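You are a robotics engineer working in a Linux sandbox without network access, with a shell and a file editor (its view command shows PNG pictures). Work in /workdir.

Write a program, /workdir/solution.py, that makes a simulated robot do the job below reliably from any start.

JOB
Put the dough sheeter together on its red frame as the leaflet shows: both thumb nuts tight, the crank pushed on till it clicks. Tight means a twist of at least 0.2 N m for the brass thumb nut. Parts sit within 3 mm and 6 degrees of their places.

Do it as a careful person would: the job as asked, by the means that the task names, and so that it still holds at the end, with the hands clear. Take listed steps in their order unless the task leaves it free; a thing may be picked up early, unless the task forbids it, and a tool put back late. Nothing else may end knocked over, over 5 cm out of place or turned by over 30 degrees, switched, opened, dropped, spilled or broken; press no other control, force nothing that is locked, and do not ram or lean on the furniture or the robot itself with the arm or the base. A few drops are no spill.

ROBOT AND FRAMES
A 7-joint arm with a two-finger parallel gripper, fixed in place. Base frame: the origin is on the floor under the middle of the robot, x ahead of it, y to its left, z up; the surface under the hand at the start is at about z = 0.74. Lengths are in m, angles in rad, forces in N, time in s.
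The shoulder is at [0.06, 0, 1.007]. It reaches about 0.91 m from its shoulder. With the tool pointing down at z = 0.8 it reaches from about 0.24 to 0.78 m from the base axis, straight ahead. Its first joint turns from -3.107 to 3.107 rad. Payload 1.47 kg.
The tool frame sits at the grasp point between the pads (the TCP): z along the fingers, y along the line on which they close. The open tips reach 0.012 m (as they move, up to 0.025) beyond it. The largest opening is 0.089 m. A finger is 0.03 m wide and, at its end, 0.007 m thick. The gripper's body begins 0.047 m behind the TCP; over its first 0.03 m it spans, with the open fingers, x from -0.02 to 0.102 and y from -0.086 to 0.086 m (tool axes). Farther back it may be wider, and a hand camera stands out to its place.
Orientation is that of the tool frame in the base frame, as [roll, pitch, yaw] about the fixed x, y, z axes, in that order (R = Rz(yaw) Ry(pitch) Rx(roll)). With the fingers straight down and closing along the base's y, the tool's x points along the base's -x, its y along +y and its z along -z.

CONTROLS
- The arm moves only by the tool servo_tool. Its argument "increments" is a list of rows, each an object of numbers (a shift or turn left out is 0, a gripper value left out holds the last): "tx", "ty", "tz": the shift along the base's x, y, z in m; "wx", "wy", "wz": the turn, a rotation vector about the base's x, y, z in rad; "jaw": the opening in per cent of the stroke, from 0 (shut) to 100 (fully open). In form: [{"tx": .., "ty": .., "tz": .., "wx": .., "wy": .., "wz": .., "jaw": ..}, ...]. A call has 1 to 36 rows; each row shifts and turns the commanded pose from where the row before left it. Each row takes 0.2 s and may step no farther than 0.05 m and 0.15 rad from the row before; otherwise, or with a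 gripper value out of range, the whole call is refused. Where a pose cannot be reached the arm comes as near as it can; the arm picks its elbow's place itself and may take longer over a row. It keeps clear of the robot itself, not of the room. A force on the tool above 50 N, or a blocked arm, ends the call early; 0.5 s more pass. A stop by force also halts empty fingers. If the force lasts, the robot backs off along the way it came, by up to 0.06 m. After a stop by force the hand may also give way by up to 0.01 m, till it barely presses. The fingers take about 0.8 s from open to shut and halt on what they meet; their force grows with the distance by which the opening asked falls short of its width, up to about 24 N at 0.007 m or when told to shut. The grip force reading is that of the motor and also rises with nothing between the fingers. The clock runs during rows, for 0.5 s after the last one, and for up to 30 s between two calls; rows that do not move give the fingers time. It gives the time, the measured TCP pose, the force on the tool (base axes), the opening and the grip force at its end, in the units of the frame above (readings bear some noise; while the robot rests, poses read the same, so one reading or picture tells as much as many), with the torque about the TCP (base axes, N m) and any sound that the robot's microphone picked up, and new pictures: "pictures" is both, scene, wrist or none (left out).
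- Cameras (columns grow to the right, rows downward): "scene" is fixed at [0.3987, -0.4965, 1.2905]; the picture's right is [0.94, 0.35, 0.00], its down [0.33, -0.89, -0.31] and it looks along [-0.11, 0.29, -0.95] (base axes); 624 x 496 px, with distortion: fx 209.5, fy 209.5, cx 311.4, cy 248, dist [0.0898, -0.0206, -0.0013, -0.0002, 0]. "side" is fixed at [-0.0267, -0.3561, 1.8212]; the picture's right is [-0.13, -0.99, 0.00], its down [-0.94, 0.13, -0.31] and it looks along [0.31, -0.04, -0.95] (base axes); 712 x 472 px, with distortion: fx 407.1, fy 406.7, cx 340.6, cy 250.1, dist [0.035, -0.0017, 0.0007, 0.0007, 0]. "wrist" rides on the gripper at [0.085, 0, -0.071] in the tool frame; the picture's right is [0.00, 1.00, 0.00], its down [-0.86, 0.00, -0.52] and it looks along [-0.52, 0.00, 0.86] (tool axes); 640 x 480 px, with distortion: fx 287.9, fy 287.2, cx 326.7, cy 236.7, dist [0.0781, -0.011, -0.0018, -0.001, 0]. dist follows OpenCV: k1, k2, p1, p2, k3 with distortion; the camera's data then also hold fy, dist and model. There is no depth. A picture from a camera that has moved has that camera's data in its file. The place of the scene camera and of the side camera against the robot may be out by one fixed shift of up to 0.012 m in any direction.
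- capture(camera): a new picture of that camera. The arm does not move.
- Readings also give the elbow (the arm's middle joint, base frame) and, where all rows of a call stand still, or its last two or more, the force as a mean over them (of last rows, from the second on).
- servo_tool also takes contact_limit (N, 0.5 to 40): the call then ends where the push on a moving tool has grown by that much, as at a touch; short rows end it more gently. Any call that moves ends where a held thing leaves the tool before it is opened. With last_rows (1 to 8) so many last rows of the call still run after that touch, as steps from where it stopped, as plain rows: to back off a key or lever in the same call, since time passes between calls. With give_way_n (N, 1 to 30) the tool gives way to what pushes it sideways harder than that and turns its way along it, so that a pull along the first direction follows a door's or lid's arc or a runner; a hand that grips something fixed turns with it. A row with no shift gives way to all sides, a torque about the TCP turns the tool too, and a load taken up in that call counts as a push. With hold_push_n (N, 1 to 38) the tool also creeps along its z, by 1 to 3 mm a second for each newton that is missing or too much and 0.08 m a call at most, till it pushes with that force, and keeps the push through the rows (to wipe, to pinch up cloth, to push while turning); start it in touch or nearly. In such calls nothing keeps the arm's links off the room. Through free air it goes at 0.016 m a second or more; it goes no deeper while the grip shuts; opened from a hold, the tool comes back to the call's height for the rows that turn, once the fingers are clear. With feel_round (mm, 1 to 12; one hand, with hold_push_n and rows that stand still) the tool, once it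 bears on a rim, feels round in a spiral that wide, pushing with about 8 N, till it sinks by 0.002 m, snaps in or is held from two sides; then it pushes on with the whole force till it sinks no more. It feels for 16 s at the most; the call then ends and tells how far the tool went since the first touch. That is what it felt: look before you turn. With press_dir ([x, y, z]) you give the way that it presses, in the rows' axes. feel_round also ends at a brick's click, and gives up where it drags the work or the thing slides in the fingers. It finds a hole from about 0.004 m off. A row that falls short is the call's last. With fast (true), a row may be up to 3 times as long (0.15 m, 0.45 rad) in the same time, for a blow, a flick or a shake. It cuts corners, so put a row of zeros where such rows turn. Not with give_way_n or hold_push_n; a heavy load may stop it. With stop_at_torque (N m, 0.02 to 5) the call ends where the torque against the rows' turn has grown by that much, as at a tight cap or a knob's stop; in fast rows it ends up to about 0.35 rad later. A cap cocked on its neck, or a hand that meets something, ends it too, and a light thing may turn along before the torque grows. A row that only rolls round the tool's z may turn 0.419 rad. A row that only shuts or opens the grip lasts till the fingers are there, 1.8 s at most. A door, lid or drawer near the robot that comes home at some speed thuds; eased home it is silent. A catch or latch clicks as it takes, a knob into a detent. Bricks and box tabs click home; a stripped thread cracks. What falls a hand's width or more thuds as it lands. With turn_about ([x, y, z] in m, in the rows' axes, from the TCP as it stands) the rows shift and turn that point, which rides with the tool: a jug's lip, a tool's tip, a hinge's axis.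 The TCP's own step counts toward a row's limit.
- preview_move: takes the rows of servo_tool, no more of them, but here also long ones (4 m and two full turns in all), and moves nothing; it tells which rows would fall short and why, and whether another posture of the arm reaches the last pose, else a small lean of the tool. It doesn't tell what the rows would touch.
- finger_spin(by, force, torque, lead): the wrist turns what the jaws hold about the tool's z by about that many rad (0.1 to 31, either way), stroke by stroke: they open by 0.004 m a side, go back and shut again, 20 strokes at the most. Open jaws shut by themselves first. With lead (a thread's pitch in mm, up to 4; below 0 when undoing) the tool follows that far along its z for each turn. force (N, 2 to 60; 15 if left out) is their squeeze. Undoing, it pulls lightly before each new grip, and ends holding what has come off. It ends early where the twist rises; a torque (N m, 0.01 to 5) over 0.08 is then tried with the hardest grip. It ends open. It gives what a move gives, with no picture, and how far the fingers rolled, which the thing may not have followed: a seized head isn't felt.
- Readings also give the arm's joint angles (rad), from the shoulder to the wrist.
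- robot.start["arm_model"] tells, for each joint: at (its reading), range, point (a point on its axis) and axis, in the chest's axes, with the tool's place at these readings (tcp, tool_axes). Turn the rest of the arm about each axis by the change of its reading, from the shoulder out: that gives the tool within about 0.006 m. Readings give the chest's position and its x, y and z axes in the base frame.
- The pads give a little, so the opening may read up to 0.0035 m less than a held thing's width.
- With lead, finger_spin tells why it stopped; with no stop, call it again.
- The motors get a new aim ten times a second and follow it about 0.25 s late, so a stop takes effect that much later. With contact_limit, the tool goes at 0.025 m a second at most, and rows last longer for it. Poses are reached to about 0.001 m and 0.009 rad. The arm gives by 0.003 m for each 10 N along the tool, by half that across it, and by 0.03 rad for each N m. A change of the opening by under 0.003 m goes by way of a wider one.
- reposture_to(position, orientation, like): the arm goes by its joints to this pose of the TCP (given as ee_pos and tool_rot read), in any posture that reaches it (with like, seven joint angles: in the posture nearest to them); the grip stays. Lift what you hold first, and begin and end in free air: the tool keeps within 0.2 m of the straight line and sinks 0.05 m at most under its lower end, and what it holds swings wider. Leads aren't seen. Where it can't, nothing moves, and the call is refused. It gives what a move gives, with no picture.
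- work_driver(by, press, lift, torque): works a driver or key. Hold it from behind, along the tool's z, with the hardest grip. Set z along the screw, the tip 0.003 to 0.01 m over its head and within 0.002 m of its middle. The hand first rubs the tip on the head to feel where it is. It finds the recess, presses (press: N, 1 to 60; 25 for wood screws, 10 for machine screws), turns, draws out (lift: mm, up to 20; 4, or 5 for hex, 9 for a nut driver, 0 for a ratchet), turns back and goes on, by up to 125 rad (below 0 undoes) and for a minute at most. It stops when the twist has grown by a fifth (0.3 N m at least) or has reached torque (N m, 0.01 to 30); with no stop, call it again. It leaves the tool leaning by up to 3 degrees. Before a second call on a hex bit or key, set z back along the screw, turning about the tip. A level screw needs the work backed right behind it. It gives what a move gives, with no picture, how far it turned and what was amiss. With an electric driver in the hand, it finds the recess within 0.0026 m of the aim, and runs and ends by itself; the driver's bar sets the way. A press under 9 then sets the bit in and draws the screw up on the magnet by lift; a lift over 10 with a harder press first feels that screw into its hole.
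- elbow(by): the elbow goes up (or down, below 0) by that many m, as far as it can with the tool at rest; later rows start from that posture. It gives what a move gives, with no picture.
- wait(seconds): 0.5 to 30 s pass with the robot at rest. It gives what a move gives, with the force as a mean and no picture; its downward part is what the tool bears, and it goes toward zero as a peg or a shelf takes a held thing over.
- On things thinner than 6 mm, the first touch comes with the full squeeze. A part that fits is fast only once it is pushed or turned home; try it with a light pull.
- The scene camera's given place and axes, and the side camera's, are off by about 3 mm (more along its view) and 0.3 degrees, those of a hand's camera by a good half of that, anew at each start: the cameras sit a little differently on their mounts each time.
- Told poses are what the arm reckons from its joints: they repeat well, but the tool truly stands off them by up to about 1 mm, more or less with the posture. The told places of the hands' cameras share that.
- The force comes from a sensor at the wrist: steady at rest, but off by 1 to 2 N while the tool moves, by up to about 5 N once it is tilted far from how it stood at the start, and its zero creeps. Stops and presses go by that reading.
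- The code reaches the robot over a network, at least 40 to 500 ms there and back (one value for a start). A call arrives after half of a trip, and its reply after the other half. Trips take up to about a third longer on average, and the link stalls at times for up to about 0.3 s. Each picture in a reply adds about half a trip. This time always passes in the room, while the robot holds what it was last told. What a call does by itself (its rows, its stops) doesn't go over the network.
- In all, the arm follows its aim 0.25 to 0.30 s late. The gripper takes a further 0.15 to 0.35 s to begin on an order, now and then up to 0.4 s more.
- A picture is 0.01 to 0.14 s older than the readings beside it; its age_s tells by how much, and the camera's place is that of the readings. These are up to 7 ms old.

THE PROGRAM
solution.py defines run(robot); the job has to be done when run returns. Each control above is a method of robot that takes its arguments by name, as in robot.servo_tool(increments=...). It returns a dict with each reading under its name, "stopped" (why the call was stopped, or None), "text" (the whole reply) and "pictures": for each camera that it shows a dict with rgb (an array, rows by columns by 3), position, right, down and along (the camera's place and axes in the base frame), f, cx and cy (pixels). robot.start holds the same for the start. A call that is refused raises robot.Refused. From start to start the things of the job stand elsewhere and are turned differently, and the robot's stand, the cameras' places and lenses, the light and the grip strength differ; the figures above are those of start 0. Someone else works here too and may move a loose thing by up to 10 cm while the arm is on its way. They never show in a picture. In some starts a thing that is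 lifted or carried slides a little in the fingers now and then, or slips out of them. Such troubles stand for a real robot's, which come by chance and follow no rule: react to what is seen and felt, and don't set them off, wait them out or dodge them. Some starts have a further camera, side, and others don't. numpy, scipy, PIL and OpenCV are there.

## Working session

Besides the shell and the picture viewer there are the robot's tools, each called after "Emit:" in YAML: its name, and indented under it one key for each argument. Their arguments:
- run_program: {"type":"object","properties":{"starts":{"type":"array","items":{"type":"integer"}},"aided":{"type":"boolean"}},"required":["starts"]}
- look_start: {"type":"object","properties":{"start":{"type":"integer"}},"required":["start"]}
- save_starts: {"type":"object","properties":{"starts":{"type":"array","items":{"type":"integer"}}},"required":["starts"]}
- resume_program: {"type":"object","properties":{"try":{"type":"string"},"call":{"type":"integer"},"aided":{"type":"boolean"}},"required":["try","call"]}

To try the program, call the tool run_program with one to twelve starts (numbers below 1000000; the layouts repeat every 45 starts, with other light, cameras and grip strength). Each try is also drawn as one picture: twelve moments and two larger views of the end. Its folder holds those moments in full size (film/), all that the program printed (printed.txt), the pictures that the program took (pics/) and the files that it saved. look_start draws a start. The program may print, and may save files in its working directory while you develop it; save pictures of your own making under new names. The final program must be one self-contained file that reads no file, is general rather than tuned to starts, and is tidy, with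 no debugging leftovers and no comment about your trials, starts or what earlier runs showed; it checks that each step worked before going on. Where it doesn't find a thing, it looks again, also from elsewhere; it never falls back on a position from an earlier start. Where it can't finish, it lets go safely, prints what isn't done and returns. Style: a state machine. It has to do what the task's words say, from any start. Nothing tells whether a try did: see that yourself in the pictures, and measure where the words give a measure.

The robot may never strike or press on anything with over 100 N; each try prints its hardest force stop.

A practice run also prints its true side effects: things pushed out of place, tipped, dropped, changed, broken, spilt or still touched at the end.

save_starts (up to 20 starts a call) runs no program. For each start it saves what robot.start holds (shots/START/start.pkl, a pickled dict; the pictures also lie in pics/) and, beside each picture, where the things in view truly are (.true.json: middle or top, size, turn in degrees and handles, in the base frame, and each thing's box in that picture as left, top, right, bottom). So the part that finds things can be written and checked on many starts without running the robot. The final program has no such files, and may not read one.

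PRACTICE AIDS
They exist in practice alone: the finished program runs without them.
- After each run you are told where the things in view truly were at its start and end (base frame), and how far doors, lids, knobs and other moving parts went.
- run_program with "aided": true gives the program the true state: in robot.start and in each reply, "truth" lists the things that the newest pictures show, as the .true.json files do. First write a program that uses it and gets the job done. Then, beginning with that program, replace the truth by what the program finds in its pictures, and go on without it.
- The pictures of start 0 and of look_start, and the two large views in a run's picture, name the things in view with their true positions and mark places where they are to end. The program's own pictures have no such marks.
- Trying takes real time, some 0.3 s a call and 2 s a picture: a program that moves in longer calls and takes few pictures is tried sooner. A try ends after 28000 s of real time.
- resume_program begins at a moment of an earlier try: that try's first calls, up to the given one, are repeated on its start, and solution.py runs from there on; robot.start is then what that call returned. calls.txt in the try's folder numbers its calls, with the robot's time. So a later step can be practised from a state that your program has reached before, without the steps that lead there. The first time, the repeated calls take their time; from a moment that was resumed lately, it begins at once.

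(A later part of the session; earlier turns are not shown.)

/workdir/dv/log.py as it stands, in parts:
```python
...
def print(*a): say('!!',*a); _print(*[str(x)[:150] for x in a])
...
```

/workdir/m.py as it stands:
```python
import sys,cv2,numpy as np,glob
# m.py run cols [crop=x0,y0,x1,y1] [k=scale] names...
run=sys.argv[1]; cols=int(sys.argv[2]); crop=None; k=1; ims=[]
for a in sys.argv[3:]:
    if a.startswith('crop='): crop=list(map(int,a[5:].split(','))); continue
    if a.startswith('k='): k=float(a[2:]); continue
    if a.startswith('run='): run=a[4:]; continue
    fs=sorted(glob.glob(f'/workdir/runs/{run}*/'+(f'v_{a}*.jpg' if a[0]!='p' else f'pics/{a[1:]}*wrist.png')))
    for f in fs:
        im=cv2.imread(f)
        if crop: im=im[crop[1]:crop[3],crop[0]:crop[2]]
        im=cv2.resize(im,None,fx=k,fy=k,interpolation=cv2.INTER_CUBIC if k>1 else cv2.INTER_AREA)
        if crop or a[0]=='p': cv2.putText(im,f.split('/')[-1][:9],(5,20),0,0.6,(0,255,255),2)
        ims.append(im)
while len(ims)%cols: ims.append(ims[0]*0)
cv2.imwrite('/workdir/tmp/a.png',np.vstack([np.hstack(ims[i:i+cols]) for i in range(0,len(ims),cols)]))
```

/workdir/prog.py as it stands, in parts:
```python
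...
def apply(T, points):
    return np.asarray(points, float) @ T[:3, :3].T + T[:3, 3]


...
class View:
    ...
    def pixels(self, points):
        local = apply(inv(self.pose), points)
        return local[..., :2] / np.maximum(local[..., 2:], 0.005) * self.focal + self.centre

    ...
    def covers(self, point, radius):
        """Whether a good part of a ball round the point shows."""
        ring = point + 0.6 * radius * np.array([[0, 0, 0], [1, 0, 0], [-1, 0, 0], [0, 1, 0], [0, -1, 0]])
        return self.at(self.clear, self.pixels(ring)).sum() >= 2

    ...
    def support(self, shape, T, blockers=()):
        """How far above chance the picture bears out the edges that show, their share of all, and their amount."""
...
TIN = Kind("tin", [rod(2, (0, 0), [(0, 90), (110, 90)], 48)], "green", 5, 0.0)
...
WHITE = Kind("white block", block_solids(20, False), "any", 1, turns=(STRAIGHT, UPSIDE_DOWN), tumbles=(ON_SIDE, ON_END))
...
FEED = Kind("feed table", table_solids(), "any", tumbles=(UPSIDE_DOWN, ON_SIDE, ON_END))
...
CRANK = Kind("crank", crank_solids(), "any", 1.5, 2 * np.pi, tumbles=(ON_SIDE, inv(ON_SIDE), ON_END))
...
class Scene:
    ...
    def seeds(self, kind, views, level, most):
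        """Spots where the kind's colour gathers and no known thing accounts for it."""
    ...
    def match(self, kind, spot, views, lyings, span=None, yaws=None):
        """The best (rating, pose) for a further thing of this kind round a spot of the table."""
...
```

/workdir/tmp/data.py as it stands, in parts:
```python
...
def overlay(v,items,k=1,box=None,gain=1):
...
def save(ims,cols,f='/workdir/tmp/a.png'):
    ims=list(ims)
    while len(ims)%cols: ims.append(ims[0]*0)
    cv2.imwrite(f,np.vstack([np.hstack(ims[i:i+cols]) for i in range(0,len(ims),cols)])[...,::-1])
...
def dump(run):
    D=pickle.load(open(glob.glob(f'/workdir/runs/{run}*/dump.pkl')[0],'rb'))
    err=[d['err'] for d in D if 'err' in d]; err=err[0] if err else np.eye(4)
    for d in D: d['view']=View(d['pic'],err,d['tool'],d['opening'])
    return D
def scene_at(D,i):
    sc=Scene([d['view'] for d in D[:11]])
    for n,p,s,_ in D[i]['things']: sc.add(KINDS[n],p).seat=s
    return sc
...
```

Emit:
run_program:
  starts: [2,0]

```text
start 2: the program ran to its end; ended at 789 s after 259 calls; force stops 0; side effects: sheeter bridge is still touched; picture: runs/014_start2/film.png
truly, at the start (base frame, m): sheeter frame middle [0.487, -0.024, 0.81], turned -84.0 degrees; crumb tray middle [0.308, -0.214, 0.749], turned 150.0 degrees; long drive roller middle [0.523, 0.228, 0.763], turned -31.0 degrees; short roller middle [0.59, 0.2, 0.763], turned -31.0 degrees; white bearing block middle [0.638, -0.232, 0.75], turned -102.0 degrees; white bearing block middle [0.48, -0.289, 0.75], turned -93.0 degrees; blue gap block middle [0.31, -0.086, 0.756], turned -166.0 degrees; feed table middle [0.355, 0.203, 0.781], turned -75.0 degrees; white bearing block middle [0.482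, -0.197, 0.75], turned -66.0 degrees; white bearing block middle [0.482, -0.414, 0.75], turned -101.0 degrees; blue gap block middle [0.288, -0.456, 0.756], turned -32.0 degrees; feed table middle [0.505, 0.447, 0.781], turned -37.0 degrees; top bridge middle [0.655, -0.344, 0.755], turned 170.0 degrees; brass thumb nut middle [0.697, -0.233, 0.748], turned -1.0 degrees; brass thumb nut middle [0.399, -0.182, 0.748], turned -21.0 degrees; crank middle [0.632, 0.023, 0.771], turned 67.0 degrees
truly, at the end (base frame, m): sheeter frame middle [0.487, -0.024, 0.81], turned -85.0 degrees; crumb tray middle [0.487, -0.025, 0.761], turned 95.0 degrees; long drive roller middle [0.488, -0.034, 0.804], turned 5.0 degrees; short roller middle [0.488, -0.024, 0.835], turned -175.0 degrees; white bearing block middle [0.495, -0.104, 0.794], turned -85.0 degrees; white bearing block middle [0.48, 0.055, 0.845], turned -84.0 degrees; blue gap block middle [0.48, 0.056, 0.82], turned -85.0 degrees; feed table middle [0.437, -0.029, 0.793], turned -85.0 degrees; white bearing block middle [0.479, 0.056, 0.794], turned -85.0 degrees; white bearing block middle [0.494, -0.103, 0.845], turned -85.0 degrees; blue gap block middle [0.495, -0.103, 0.82], turned 95.0 degrees; feed table middle [0.536, -0.02, 0.793], turned -85.0 degrees; top bridge middle [0.487, -0.022, 0.976], turned 68.0 degrees; brass thumb nut middle [0.697, -0.233, 0.748], turned -1.0 degrees; brass thumb nut middle [0.399, -0.182, 0.748], turned -21.0 degrees; crank middle [0.632, 0.023, 0.771], turned 67.0 degrees
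top bridge, align: the frame does not show where it stood
top bridge, find_frame: the frame does not show
top bridge, find_frame: the frame does not show
top bridge, find_frame: the frame does not show
top bridge, find_frame: the frame does not show
top bridge, find_frame: the frame does not show
top bridge, find_frame: the frame does not show
top bridge, find_frame: the frame does not show
top bridge, find_frame: the frame does not show
top bridge, find_frame: the frame does not show
top bridge, find_frame: the frame does not show
top bridge, find_frame: the frame does not show
top bridge, find_frame: the frame does not show
top bridge, find_frame: the frame does not show
top bridge, find_frame: the frame does not show
left: [('top bridge', 1), ('thumb nut', 2)]

start 0: the program ran to its end; ended at 547 s after 200 calls; force stops 0; side effects: sheeter high is still touched; picture: runs/014_start0/film.png
truly, at the start (base frame, m): sheeter frame middle [0.467, -0.375, 0.81], turned -147.0 degrees; crumb tray middle [0.275, -0.341, 0.749], turned 60.0 degrees; long drive roller middle [0.671, -0.132, 0.763], turned -59.0 degrees; short roller middle [0.718, -0.188, 0.763], turned -59.0 degrees; white bearing block middle [0.388, -0.583, 0.75], turned 32.0 degrees; white bearing block middle [0.279, -0.518, 0.75], turned -100.0 degrees; blue gap block middle [0.247, -0.202, 0.756], turned 46.0 degrees; feed table middle [0.374, -0.157, 0.781], turned 170.0 degrees; white bearing block middle [0.026, -0.66, 0.75], turned 41.0 degrees; white bearing block middle [0.048, -0.552, 0.75], turned -166.0 degrees; blue gap block middle [-0.017, -0.471, 0.756], turned 35.0 degrees; feed table middle [0.572, 0.006, 0.781], turned -25.0 degrees; top bridge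 middle [0.242, -0.724, 0.755], turned -122.0 degrees; brass thumb nut middle [0.23, -0.469, 0.748], turned -41.0 degrees; brass thumb nut middle [0.2, -0.398, 0.748], turned -47.0 degrees; crank middle [0.128, -0.631, 0.771], turned -21.0 degrees
truly, at the end (base frame, m): sheeter frame middle [0.467, -0.375, 0.81], turned -147.0 degrees; crumb tray middle [0.468, -0.374, 0.761], turned -147.0 degrees; long drive roller middle [0.477, -0.369, 0.804], turned 123.0 degrees; short roller middle [0.467, -0.375, 0.835], turned -57.0 degrees; white bearing block middle [0.535, -0.331, 0.794], turned 33.0 degrees; white bearing block middle [0.279, -0.518, 0.75], turned -100.0 degrees; blue gap block middle [0.534, -0.331, 0.82], turned 33.0 degrees; feed table middle [0.374, -0.157, 0.781], turned 170.0 degrees; white bearing block middle [0.401, -0.419, 0.794], turned 33.0 degrees; white bearing block middle [0.527, -0.042, 0.762], turned -90.0 degrees; blue gap block middle [0.401, -0.419, 0.82], turned 34.0 degrees; feed table middle [0.582, 0.011, 0.781], turned -24.0 degrees; top bridge middle [0.242, -0.724, 0.755], turned -122.0 degrees; brass thumb nut middle [0.23, -0.469, 0.748], turned -41.0 degrees; brass thumb nut middle [0.2, -0.398, 0.748], turned -47.0 degrees; crank middle [0.128, -0.631, 0.771], turned -21.0 degrees
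white block, carry: stopped in row 8: the held thing left the tool; the commanded pose is now the measured one
white block, approach: it is not where it was
white block, insert: it did not reach its seat
white block, insert: it did not reach its seat
white block, set_down: it did not reach the table
white block, set_down: it did not reach the table
white block, set_down: it did not reach the table
white block, set_down: it did not reach the table
white block, set_down: it did not reach the table
white block, set_down: it did not reach the table
white block, set_down: it did not reach the table
white block, set_down: it did not reach the table
white block, set_down: it did not reach the table
white block, set_down: it did not reach the table
white block, set_down: it did not reach the table
left: [('white block', 2), ('feed table', 2)]
```

```bash
cd /workdir && python3 lg.py 014
```

```text
##### 014_start0
 cam [-0.57 -0.39 -0.02 1.67 -0.92 1.09] frame55 leafl48 topbr59 crumb58 blueb51 blueb48 thumb55 thumb46 short49 short43 longd16 rolle33 feedt67 crank52 white54 
  sides [1.56 1.61]
 plan 3.3 g1.3 p1.3/0 p0.8/0 crumb tray: L0.6 H0.49 H0.52 H0.56 lower[-0.1,-0.7,0.3] C[0.63,0.5,-0.0,0.3,-26.8,-11.8,-5.0]
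 plan 1.5 g0.4 p0.0/0 p1.1/0 white block: L0.55 H0.46 #37heard: thud  !! white block, carry: stopped in row 8: the held thing left the tool == recover white block cpu57 == find white block cpu57
 plan 1.5 g0.4 p0.0/0 p1.1/0 white block: L0.55 H0.47 H0.58 H0.57 lower[0.6,-0.8,0.3] C[0.36,0.3,-0.2,0.1,-0.4,-2.4,2.8]
 plan 1.9 g0.7 p0.0/0 p1.2/0 white block: L0.52 H0.53 H0.54 H0.52 lower[-0.3,0.2,-0.1] C[0.37,-0.2,0.2,-0.1,-1.0,-3.5,-1.8]
 plan 1.0 g0.0 p0.0/0 p1.0/12 long drive roller: L0.45 H0.53 H0.51 H0.52 lower[-0.2,-0.3,0.8] C[0.45,-0.1,0.0,0.7,-4.9,10.9,-4.3]
 plan 0.7 g0.4 p0.1/10 p0.2/10 blue block: L0.54 H0.5 H0.61 H0.58 lower[0.1,-0.5,0.2] C[0.49,0.3,0.1,-0.0,-0.4,6.2,-0.0]
 plan 2.0 g0.6 p1.4/0 p0.0/0 blue block: L0.59 H0.53 H0.47 H0.55 lower[0.1,-0.5,0.7] C[0.48,0.2,0.2,0.3,0.9,-2.9,1.7]
 plan 0.1 g0.0 p0.0/0 p0.1/0 short roller: L0.32 H0.52 H0.49 H0.54 lower[-0.4,-0.3,0.8] C[0.53,-0.2,0.1,0.5,-5.2,-10.0,-1.2]
 plan 2.4 g1.3 p0.4/20 p0.7/20 white block: L0.1 !! white block, approach: it is not where it was == recover white block cpu99 == find white block cpu99
 plan 2.4 g1.3 p0.4/20 p0.7/20 white block: L0.55 H0.58 H0.5 H0.48 lower[-1.0,-0.5,-15.2] !! white block, insert: it did not reach its seat == recover white block cpu106 H0.56 H0.54 H0.55 lower[0.6,-1.1,-14.2] !! white block, insert: it did not reach its seat == recover white block cpu108 H0.57 == set_down white block cpu108 H0.54 !! white block, set_down: it did not reach the table == recover white block cpu109 H0.56 == set_down white block cpu109 H0.53 !! white block, set_down: it did not reach the table == recover white block cpu109 H0.55 == set_down white block cpu110 H0.56 !! white block, set_down: it did not reach the table == recover white block cpu110 H0.59 == set_down white block cpu111 H0.59 !!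 white block, set_down: it did not reach the table == recover white block cpu111 H0.53 == set_down white block cpu111 H0.57 !! white block, set_down: it did not reach the table == recover white block cpu112 H0.57 == set_down white block cpu112 H0.56 !! white block, set_down: it did not reach the table == recover white block cpu112 H0.52 == set_down white block cpu113 H0.57 !! white block, set_down: it did not reach the table == recover white block cpu113 H0.56 == set_down white block cpu114 H0.59 !! white block, set_down: it did not reach the table == recover white block cpu114 H0.57 == set_down white block cpu114 H0.56 !! white block, set_down: it did not reach the table == recover white block cpu114 H0.58 == set_down white block cpu115 H0.55 !! white block, set_down: it did not reach the table == recover white block cpu115 H0.57 == set_down white block cpu116 H0.56 !! white block, set_down: it did not reach the table == give_up white block cpu116 !! left: [(white block, 2), (feed table, 2)]
##### 014_start2
 cam [0.28 -0.71 2.2 -2.41 3.85 0.75] frame46 leafl46 tin29 topbr66 crumb61 blueb54 blueb49 thumb72 thumb68 short48 short46 longd18 rolle34 feedt61 feedt41 crank
  sides [1.58 1.53]
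 plan 4.6 g1.3 p1.6/0 p1.7/0 crumb tray: L0.51 H0.43 == set_down crumb tray cpu41 H0.49
 plan 3.9 g1.3 p0.9/0 p1.7/0 crumb tray: L0.58 H0.52 H0.45 H0.39 lower[-0.1,-0.0,-0.3] C[0.59,-1.7,-0.4,1.4,-42.6,18.1,-4.6]
 plan 1.6 g1.0 p0.0/0 p0.7/0 white block: L0.56 H0.58 H0.57 H0.58 lower[-0.2,-0.2,0.1] C[0.38,-0.0,0.1,0.2,-3.1,1.6,-7.4]
 plan 3.3 g0.7 p0.9/0 p1.7/0 white block: L0.47 H0.5 H0.48 H0.5 lower[0.4,0.5,-0.2] C[0.4,0.4,0.7,-0.1,-9.8,-4.8,0.6]
 plan 2.2 g0.2 p0.7/20 p1.3/20 long drive roller: L0.4 H0.49 H0.51 H0.56 lower[-0.8,0.0,0.4] C[0.52,0.1,-0.1,-1.6,5.1,-5.7,-0.6]
 plan 0.7 g0.4 p0.1/10 p0.2/10 blue block: L0.6 H0.58 H0.57 H0.58 lower[0.5,-0.3,-0.1] C[0.45,0.4,0.1,0.1,-4.9,1.5,1.2]
 plan 1.5 g0.7 p0.7/10 p0.2/10 blue block: L0.61 H0.5 H0.58 H0.57 lower[0.0,-0.2,0.4] C[0.46,-0.1,0.3,0.2,-2.7,-6.6,0.1]
 plan 0.2 g0.0 p0.0/0 p0.2/0 short roller: L0.33 H0.48 H0.52 H0.53 lower[0.6,0.1,1.0] C[0.56,-0.0,0.6,-0.3,4.6,-1.6,-6.7]
 plan 2.4 g1.3 p0.4/20 p0.7/20 white block: L0.47 H0.53 H0.58 H0.57 lower[0.3,0.7,1.0] C[0.55,0.4,0.1,0.5,0.6,5.0,-9.1]
 plan 2.4 g1.3 p0.4/20 p0.7/20 white block: L0.54 H0.53 H0.55 H0.57 lower[-0.2,-0.1,-0.6] C[0.52,0.2,-0.2,-0.3,-1.6,-8.1,5.7]
 plan 1.8 g0.0 p0.7/0 p1.1/0 feed table: L0.36 H0.51 H0.5 H0.56 lower[0.3,-0.7,6.7] felt[-1.0,0.4,-0.5] C[0.61,-0.3,1.6,-0.4,18.1,-3.6,-7.3]
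 plan 2.0 g0.0 p0.9/0 p1.1/0 feed table: L0.56 H0.51 H0.53 H0.57 lower[0.9,-0.6,9.4] felt[0.2,-2.1,3.5] C[0.33,0.6,-0.1,0.6,4.2,-4.4,-5.5]
 plan 0.3 g0.0 p0.2/0 p0.2/0 top bridge: L0.45 H0.52 H0.51 !! top bridge, align: the frame does not show where it stood == recover top bridge cpu98 == find_frame top bridge cpu98 !! top bridge, find_frame: the frame does not show == recover top bridge cpu100 == find_frame top bridge cpu100 !! top bridge, find_frame: the frame does not show == recover top bridge cpu102 == find_frame top bridge cpu102 !! top bridge, find_frame: the frame does not show == recover top bridge cpu105 == find_frame top bridge cpu105 !! top bridge, find_frame: the frame does not show == recover top bridge cpu108 == find_frame top bridge cpu108 !! top bridge, find_frame: the frame does not show == recover top bridge cpu111 == find_frame top bridge cpu111 !! top bridge, find_frame: the frame does not show == recover top bridge cpu113 == find_frame top bridge cpu113 !! top bridge, find_frame: the frame does not show == recover top bridge cpu115 == find_frame top bridge cpu115 !! top bridge, find_frame: the frame does not show == recover top bridge cpu117 == find_frame top bridge cpu117 !! top bridge, find_frame: the frame does not show == recover top bridge cpu120 == find_frame top bridge cpu120 !! top bridge, find_frame: the frame does not show == recover top bridge cpu123 == find_frame top bridge cpu123 !! top bridge, find_frame: the frame does not show == recover top bridge cpu125 == find_frame top bridge cpu125 !! top bridge, find_frame: the frame does not show == recover top bridge cpu129 == find_frame top bridge cpu129 !! top bridge, find_frame: the frame does not show == recover top bridge cpu131 == find_frame top bridge cpu131 !! top bridge, find_frame: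 the frame does not show == give_up top bridge cpu134 !! left: [(top bridge, 1), (thumb nut, 2)]
```

```bash
cd /workdir && grep -n "^== \(approach feed\|approach top\)" runs/014_start2/log.txt; python3 - <<'E'
import re
L=open('/workdir/runs/014_start2/log.txt').read().split('\n')
i=[n for n,l in enumerate(L) if l.startswith('== grasp feed')][1]
j=[n for n,l in enumerate(L) if l.startswith('== find_frame')][0]
for l in L[i:j]: print(re.sub(r'q357 .* el \S+','',re.sub(r'\s+',' ',l))[:260])
E
```

```text
360:== approach feed table cpu92
396:== approach feed table cpu94
432:== approach top bridge cpu97
== grasp feed table cpu95
 #171 t527.3 servo1 [338.9 265.8 862.4] F [ 0.1 -0.2 0.8] M [0.03 0.03 0. ] w18.0  
 #172 t529.4 servo6 {'contact_limit': 8} [336.5 265.5 833.1] F [-0.4 0.3 0.7] M [-0.06 -0.08 0. ] w18.0  
 #173 t531.1 servo1 [336.8 266. 833.5] F [-0.1 0.2 0.7] M [-0.08 0.02 0. ] w2.8  
 #174 t533.4 servo7 [337. 266.1 873.7] F [-0.5 0.1 -0.6] M [ 0.06 -0.04 0. ] w2.8  PIC 
== carry feed table cpu95
 held 0.51 [-0.87 -0.33 1.45 4.14 10.76 -1.12]
 #175 t537.0 servo11 [ 431.1 34.7 1003.4] F [-0.1 0.4 -0.7] M [ 0.03 0. -0.01] w2.8  PIC 
== align feed table cpu95
 held 0.53 [-0.21 0.05 -0.78 4.96 6.39 -0.56]
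 frame 0.46 [ 0.12 -0.18 -0.4 1.2 -0.81 -0.04]
 miss [ 0.35 -0.66 157. -8.13 -3.07 1.54]
 #176 t544.6 servo31 {'contact_limit': 8} [430.5 34.9 856.5] F [ 0.1 -0.2 -0.8] M [0.12 0.03 0. ] w2.8  PIC 
 held 0.57 [ 0.92 -0.45 -2.13 -0.29 27.41 1.37]
 frame 0.35 [ 0.2 0.43 0.15 1.19 -1.31 -2.04]
 miss [ 0.35 -2.75 12.54 -25.36 1.92 2.57]
 #177 t546.4 servo2 {'contact_limit': 8} [430.9 34.1 855.9] F [ 0.2 0.3 -0.4] M [0.05 0.02 0.01] w2.8  
== insert feed table cpu96
 #178 t548.1 servo15 {'contact_limit': 6} [430.8 35.2 853.6] F [0.4 0. 0.9] M [ 0.1 -0.06 0.01] w2.8  stopped in row 4: TOUCH
 lower [ 0.88 -0.58 9.4 -4.36 -1.06 -6.54]
 #179 t553.7 servo4 {'hold_push_n': 8, 'feel_round': 3, 'press_dir': [-0.0, -0.0, -1.0]} [433.6 36.2 846.7] F [0.3 0.5 1.4] M [ 0.06 -0.07 0.04] w2.8  the tool went since the first touch: [0.0026, 0.0012, -0.0066] | stopped in row 4: it sank and bears again, o
 felt [ 0.24 -2.11 3.45 13.67 13.88 -1.78]
== release feed table cpu96
 #180 t555.2 servo3 {'give_way_n': 2} [433.6 36.2 846.7] F [ 0. -0.3 1.3] M [ 0.06 -0.01 0.03] w2.8  
 #181 t556.9 servo1 [434. 30.7 847.3] F [ 0.1 -11.6 2.3] M [ 0.21 -0.01 -0.14] w13.9  
 #182 t559.3 servo8 [433.8 36.5 924.4] F [0. 0.1 0.4] M [-0.04 0. 0. ] w16.1  PIC 
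== check feed table cpu96
 frame 0.45 [-0.45 0.07 0.07 -0.54 1.44 0.11]
 check [ 0.33 0.7 255.83] [ 0.56 -0.1 0.58 4.21 -4.41 -5.45]
== choose feed table cpu97
 plan 0.3 grasp 0.0 pick 0.2 tilt 0 open 32 place 0.2 tilt 0
== approach top bridge cpu97
 #183 t564.5 servo16 [ 654.1 -342.3 829.2] F [0. 0. 1.1] M [0.01 0.01 0.01] w31.9  
 #184 t565.8 servo2 [ 654.2 -342. 829.1] F [-0.1 -0.3 1. ] M [ 0.03 -0.02 0. ] w31.9  PIC 
 look 0.45 [-1.06 0.37 0.09 0.24 -0.3 -0.25]
 plan 0.3 grasp 0.0 pick 0.2 tilt 0 open 32 place 0.2 tilt 0
== grasp top bridge cpu97
 #185 t567.3 servo1 [ 656.6 -342.9 810.9] F [0. 0.1 1.8] M [-0.04 0. 0.01] w31.9  
 #186 t569.6 servo7 {'contact_limit': 8} [ 655.3 -342.8 774. ] F [-0.1 0.3 1.3] M [-0.06 -0.02 0. ] w31.9  
 #187 t571.2 servo1 [ 655.3 -342.9 773.8] F [-0.3 -0.2 0.7] M [-0.13 -0.22 -0.02] w18.0  
 #188 t573.5 servo7 [ 655.4 -342.3 813.6] F [-0.3 0.3 -2.1] M [-0.06 -0.04 0. ] w18.0  PIC 
== carry top bridge cpu97
 held 0.52 [ 0.19 -0.73 -0.13 3.02 -1.16 -0.7 ]
 #189 t577.8 servo15 [486.3 -22.6 953.2] F [-0.1 -0.3 -2.1] M [0.04 0. 0. ] w18.0  PIC 
== align top bridge cpu97
 held 0.51 [ 0.16 0.59 -0.23 -0.52 -3.2 0.88]
 frame 0.0 [0. 0. 0. 0. 0. 0.]
!! top bridge, align: the frame does not show where it stood
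== recover top bridge cpu98
 #190 t579.4 servo1 [486.7 -22.9 953.3] F [-0.1 -0.2 -2. ] M [ 0.02 -0.01 0.01] w18.0  
 #191 t580.5 servo1 [486.7 -22.9 953.3] F [ 0.1 -0.3 -2. ] M [0.04 0.03 0. ] w18.0  
```

```bash
cd /workdir && python3 - <<'E'
import re
L=open('/workdir/runs/014_start0/log.txt').read().split('\n')
j=[n for n,l in enumerate(L) if l.startswith('!! white block, insert')][0]
for l in L[j-16:j+3]: print(re.sub(r'q357 .* el \S+','',re.sub(r'\s+',' ',l))[:260])
E
ls runs/014_start0 | grep ^v_ | tr '\n' ' '; ls runs/014_start2 | grep ^v_1 | tr '\n' ' '
```

```text
 #134 t422.6 servo7 [ 54.8 -575. 815.6] F [-0.3 -0.3 0.2] M [ 0.04 -0.04 -0.02] w21.3  PIC 
== carry white block cpu105
 held 0.58 [-1.6 -0.68 1.16 0.71 -9.87 -1.34]
 #135 t426.7 servo16 [ 415.3 -440.2 955.9] F [-0.1 -0.7 0.1] M [ 0.08 -0.02 -0.02] w21.3  PIC 
== align white block cpu106
 held 0.5 [ 1.32 -0.2 -1.61 0.59 6.92 -1.4 ]
 frame 0.49 [-0.42 -0.74 -0.54 -1.01 0.56 -0.59]
 miss [ 0.12 1.17 -85.04 -7.56 4.53 2.1 ]
 #136 t430.3 servo13 {'contact_limit': 8} [ 414.4 -439. 895.2] F [ 0. -0.6 0.3] M [ 0.08 -0.02 -0.01] w21.3  PIC 
 held 0.48 [ -1.44 -0.07 2.06 0.73 -13. -1.1 ]
 frame 0.49 [ 0.2 0.05 0.15 -0.23 0.06 0.68]
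 miss [ -0.18 -2.56 -23.19 11.72 -4.81 1.27]
 #137 t431.8 servo2 {'contact_limit': 8} [ 416.2 -440.3 898.1] F [-0.5 -0.5 0.7] M [ 0.04 -0.1 -0.03] w21.3  
== insert white block cpu106
 #138 t434.2 servo16 {'contact_limit': 6} [ 414.6 -441.1 887.5] F [-0.1 0. 0.1] M [ 0.12 -0.02 -0.04] w21.3  stopped in row 9: TOUCH
 lower [ -0.97 -0.52 -15.23 1.67 3.62 3.26]
!! white block, insert: it did not reach its seat
== recover white block cpu106
 #139 t435.4 servo3 [ 415.5 -441.6 901.3] F [-0.3 -0.7 -0.1] M [ 0.11 -0.05 -0.04] w21.3  
v_003_survey.jpg v_004_survey.jpg v_005_survey.jpg v_006_survey.jpg v_007_survey.jpg v_008_survey.jpg v_009_survey.jpg v_010_survey.jpg v_011_survey.jpg v_012_survey.jpg v_013_survey.jpg v_015_survey.jpg v_016_survey.jpg v_017_survey.jpg v_019_approach.jpg v_023_carry.jpg v_025_align.jpg v_030_check.jpg v_032_approach.jpg v_036_carry.jpg v_040_find.jpg v_041_find.jpg v_044_find.jpg v_046_approach.jpg v_050_carry.jpg v_052_align.jpg v_057_check.jpg v_059_approach.jpg v_063_carry.jpg v_065_align.jpg v_070_check.jpg v_072_approach.jpg v_076_carry.jpg v_078_align.jpg v_083_check.jpg v_085_approach.jpg v_089_carry.jpg v_091_align.jpg v_096_check.jpg v_098_approach.jpg v_102_carry.jpg v_104_align.jpg v_109_check.jpg v_111_approach.jpg v_115_carry.jpg v_117_align.jpg v_122_check.jpg v_124_approach.jpg v_126_find.jpg v_127_find.jpg v_128_find.jpg v_130_approach.jpg v_134_carry.jpg v_136_align.jpg v_141_carry.jpg v_143_align.jpg v_148_carry.jpg v_149_set_down.jpg v_153_carry.jpg v_154_set_down.jpg v_158_carry.jpg v_159_set_down.jpg v_163_carry.jpg v_164_set_down.jpg v_168_carry.jpg v_169_set_down.jpg v_173_carry.jpg v_174_set_down.jpg v_178_carry.jpg v_179_set_down.jpg v_183_carry.jpg v_184_set_down.jpg v_188_carry.jpg v_189_set_down.jpg v_193_carry.jpg v_194_set_down.jpg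 v_198_carry.jpg v_199_set_down.jpg v_102_check.jpg v_104_approach.jpg v_108_carry.jpg v_110_align.jpg v_115_check.jpg v_117_approach.jpg v_121_carry.jpg v_123_align.jpg v_128_check.jpg v_130_approach.jpg v_134_carry.jpg v_136_align.jpg v_141_check.jpg v_143_approach.jpg v_147_carry.jpg v_149_align.jpg v_154_check.jpg v_156_approach.jpg v_160_carry.jpg v_162_align.jpg v_168_check.jpg v_170_approach.jpg v_174_carry.jpg v_176_align.jpg v_182_check.jpg v_184_approach.jpg v_188_carry.jpg v_189_align.jpg v_194_find_frame.jpg v_199_find_frame.jpg 
```

```bash
cd /workdir && python3 m.py 014_start0 2 136 143 run=014_start2 162 176 182 189
```

```text
(no output)
```

View /workdir/tmp/a.png

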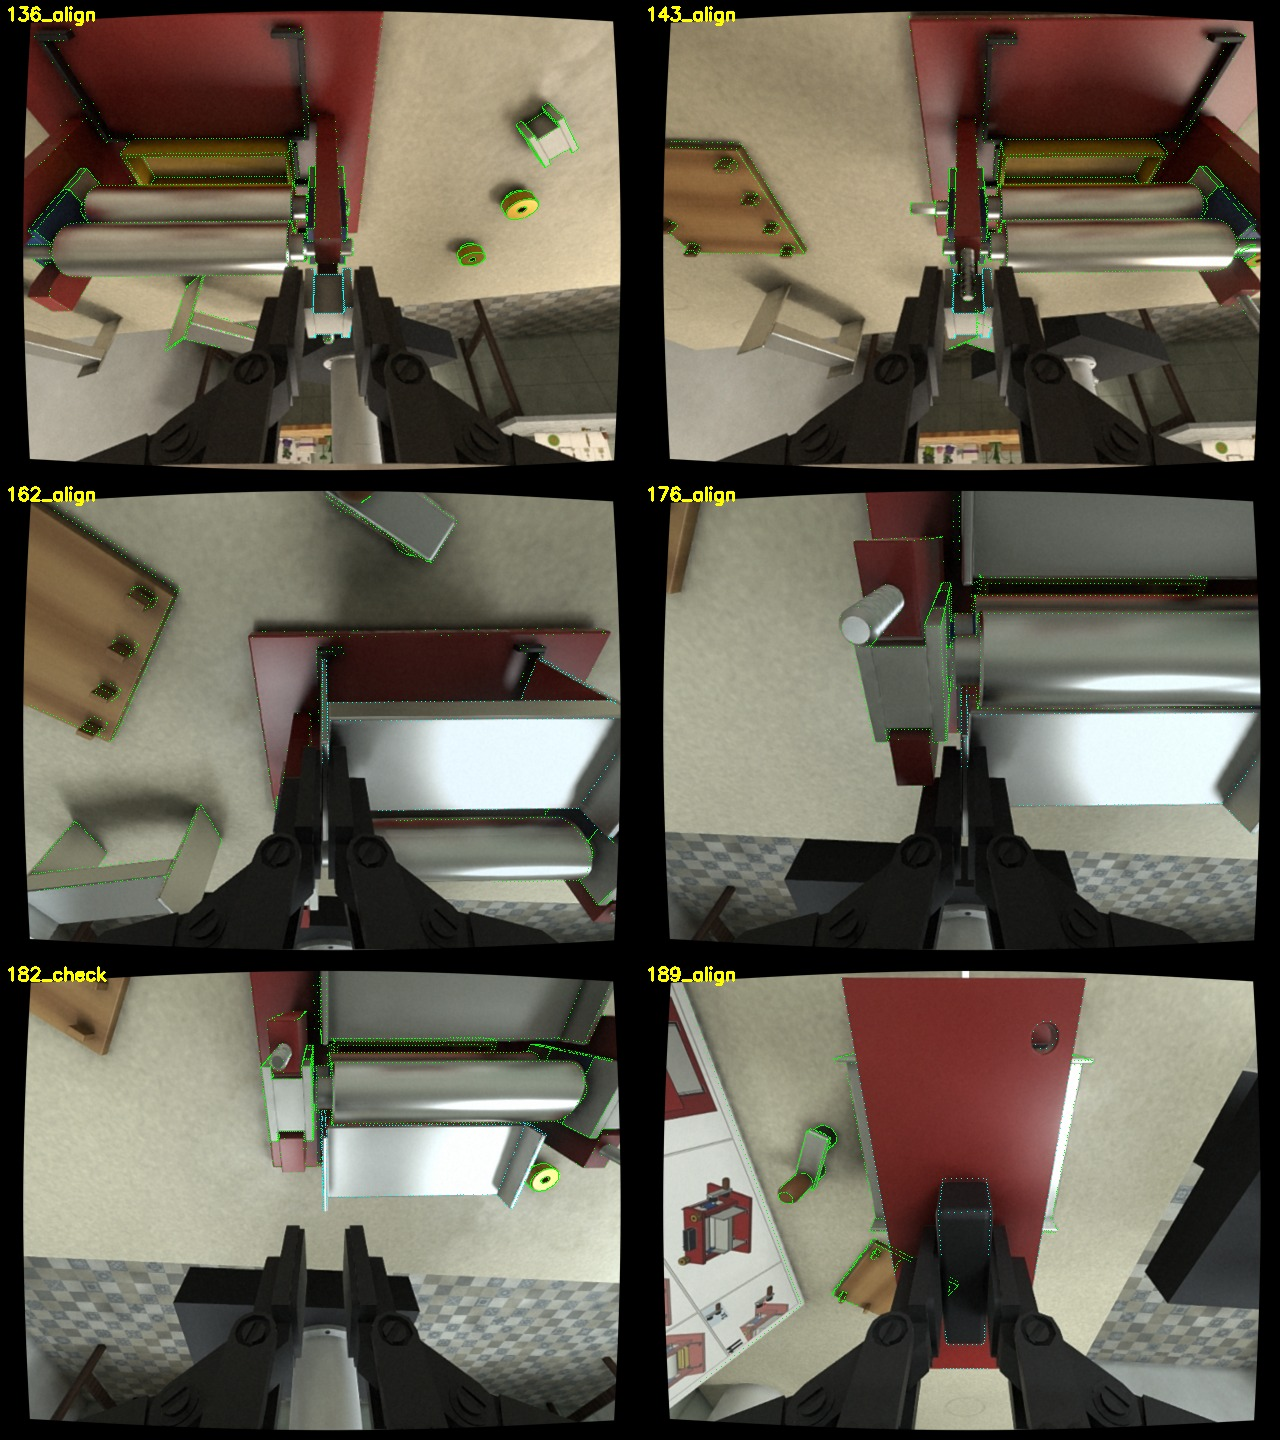

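```bash
cd /workdir/tmp && cat > q.py <<'E'
from data import *
D=dump('014_start0'); sc=scene_at(D,13); vs=[d['view'] for d in D[:14]]
sc.things=[t for t in sc.things if t.kind not in (WHITE,CRANK)]
lv=apply(FEED.usual[0],FEED.shape.inner)[:,2].mean()
for sp in sc.seeds(FEED,vs,lv,12): print(sp*1000,sc.match(FEED,sp,vs,FEED.usual)[0])
r,T=sc.match(FEED,np.array([.572,.006]),vs,FEED.usual); print(r,T[:3,3])
ims=[]
for v in vs:
    if v.covers(T[:3,3],0.08):
        c=v.pixels(T[:3,3]+[0,0,.04]); print(c,v.support(FEED.shape,T))
        x,y=int(np.clip(c[0]-80,0,480)),int(np.clip(c[1]-80,0,320))
        ims.append(overlay(v,[],2,(x,y,x+160,y+160)))
ims=ims[:4]
for sp in sc.seeds(TIN,vs,0.79,4): print('tin',sp*1000,sc.match(TIN,sp,vs,TIN.usual)[0])
D2=dump('014_start2'); sc2=scene_at(D2,13)
ims2=[overlay(v,[(t.shape,t.pose) for t in s.things if t.kind is TIN]) for s,v in ((sc,D[9]['view']),(sc2,D2[9]['view']))]
save([np.vstack([np.hstack(ims),np.hstack(ims2)])],1)
E
OMP_NUM_THREADS=1 python3 q.py
```

```text
[ 250. -867.] 0.15149704538858855
[ 154. -621.] -0.03266896531373444
[622. -18.] 0.1047713302847038
[529.  24.] 0.1314006405535994
[  58. -648.] -0.1028249584711515
[  -2. -483.] -0.004250756628673445
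[ -44. -498.] 0.06351316141142165
[ -26. -843.] -0.037944265169371195
[  88. -537.] -0.12812876586189517
[ 307. -492.] -0.19124767726545455
[ 997. -186.] -0.07621637505033742
[ 397. -567.] -0.11677886791162256
0.38302276533460455 [0.57 0.01 0.74]
[ 97.9  342.84] Support(rating=0.4610911321855767, share=np.float64(0.6462809917355372), amount=np.float64(128.2236905078094))
[239.42 264.73] Support(rating=0.4745219741388244, share=np.float64(0.8894645941278065), amount=np.float64(131.26394169300278))
[407.87 262.19] Support(rating=0.2963749202742308, share=np.float64(1.0), amount=np.float64(153.63357474397966))
[551.04 336.14] Support(rating=0.437526846304403, share=np.float64(0.6139455782312925), amount=np.float64(122.6417973172768))
[ 34.18 323.56] Support(rating=0.36602312896397055, share=np.float64(0.5228013029315961), amount=np.float64(128.8316361573288))
[535.15 372.45] Support(rating=0.3815459333010471, share=np.float64(0.38301282051282054), amount=np.float64(91.91052173328828))
tin [ 241. -888.] 0.28820776022397554
```

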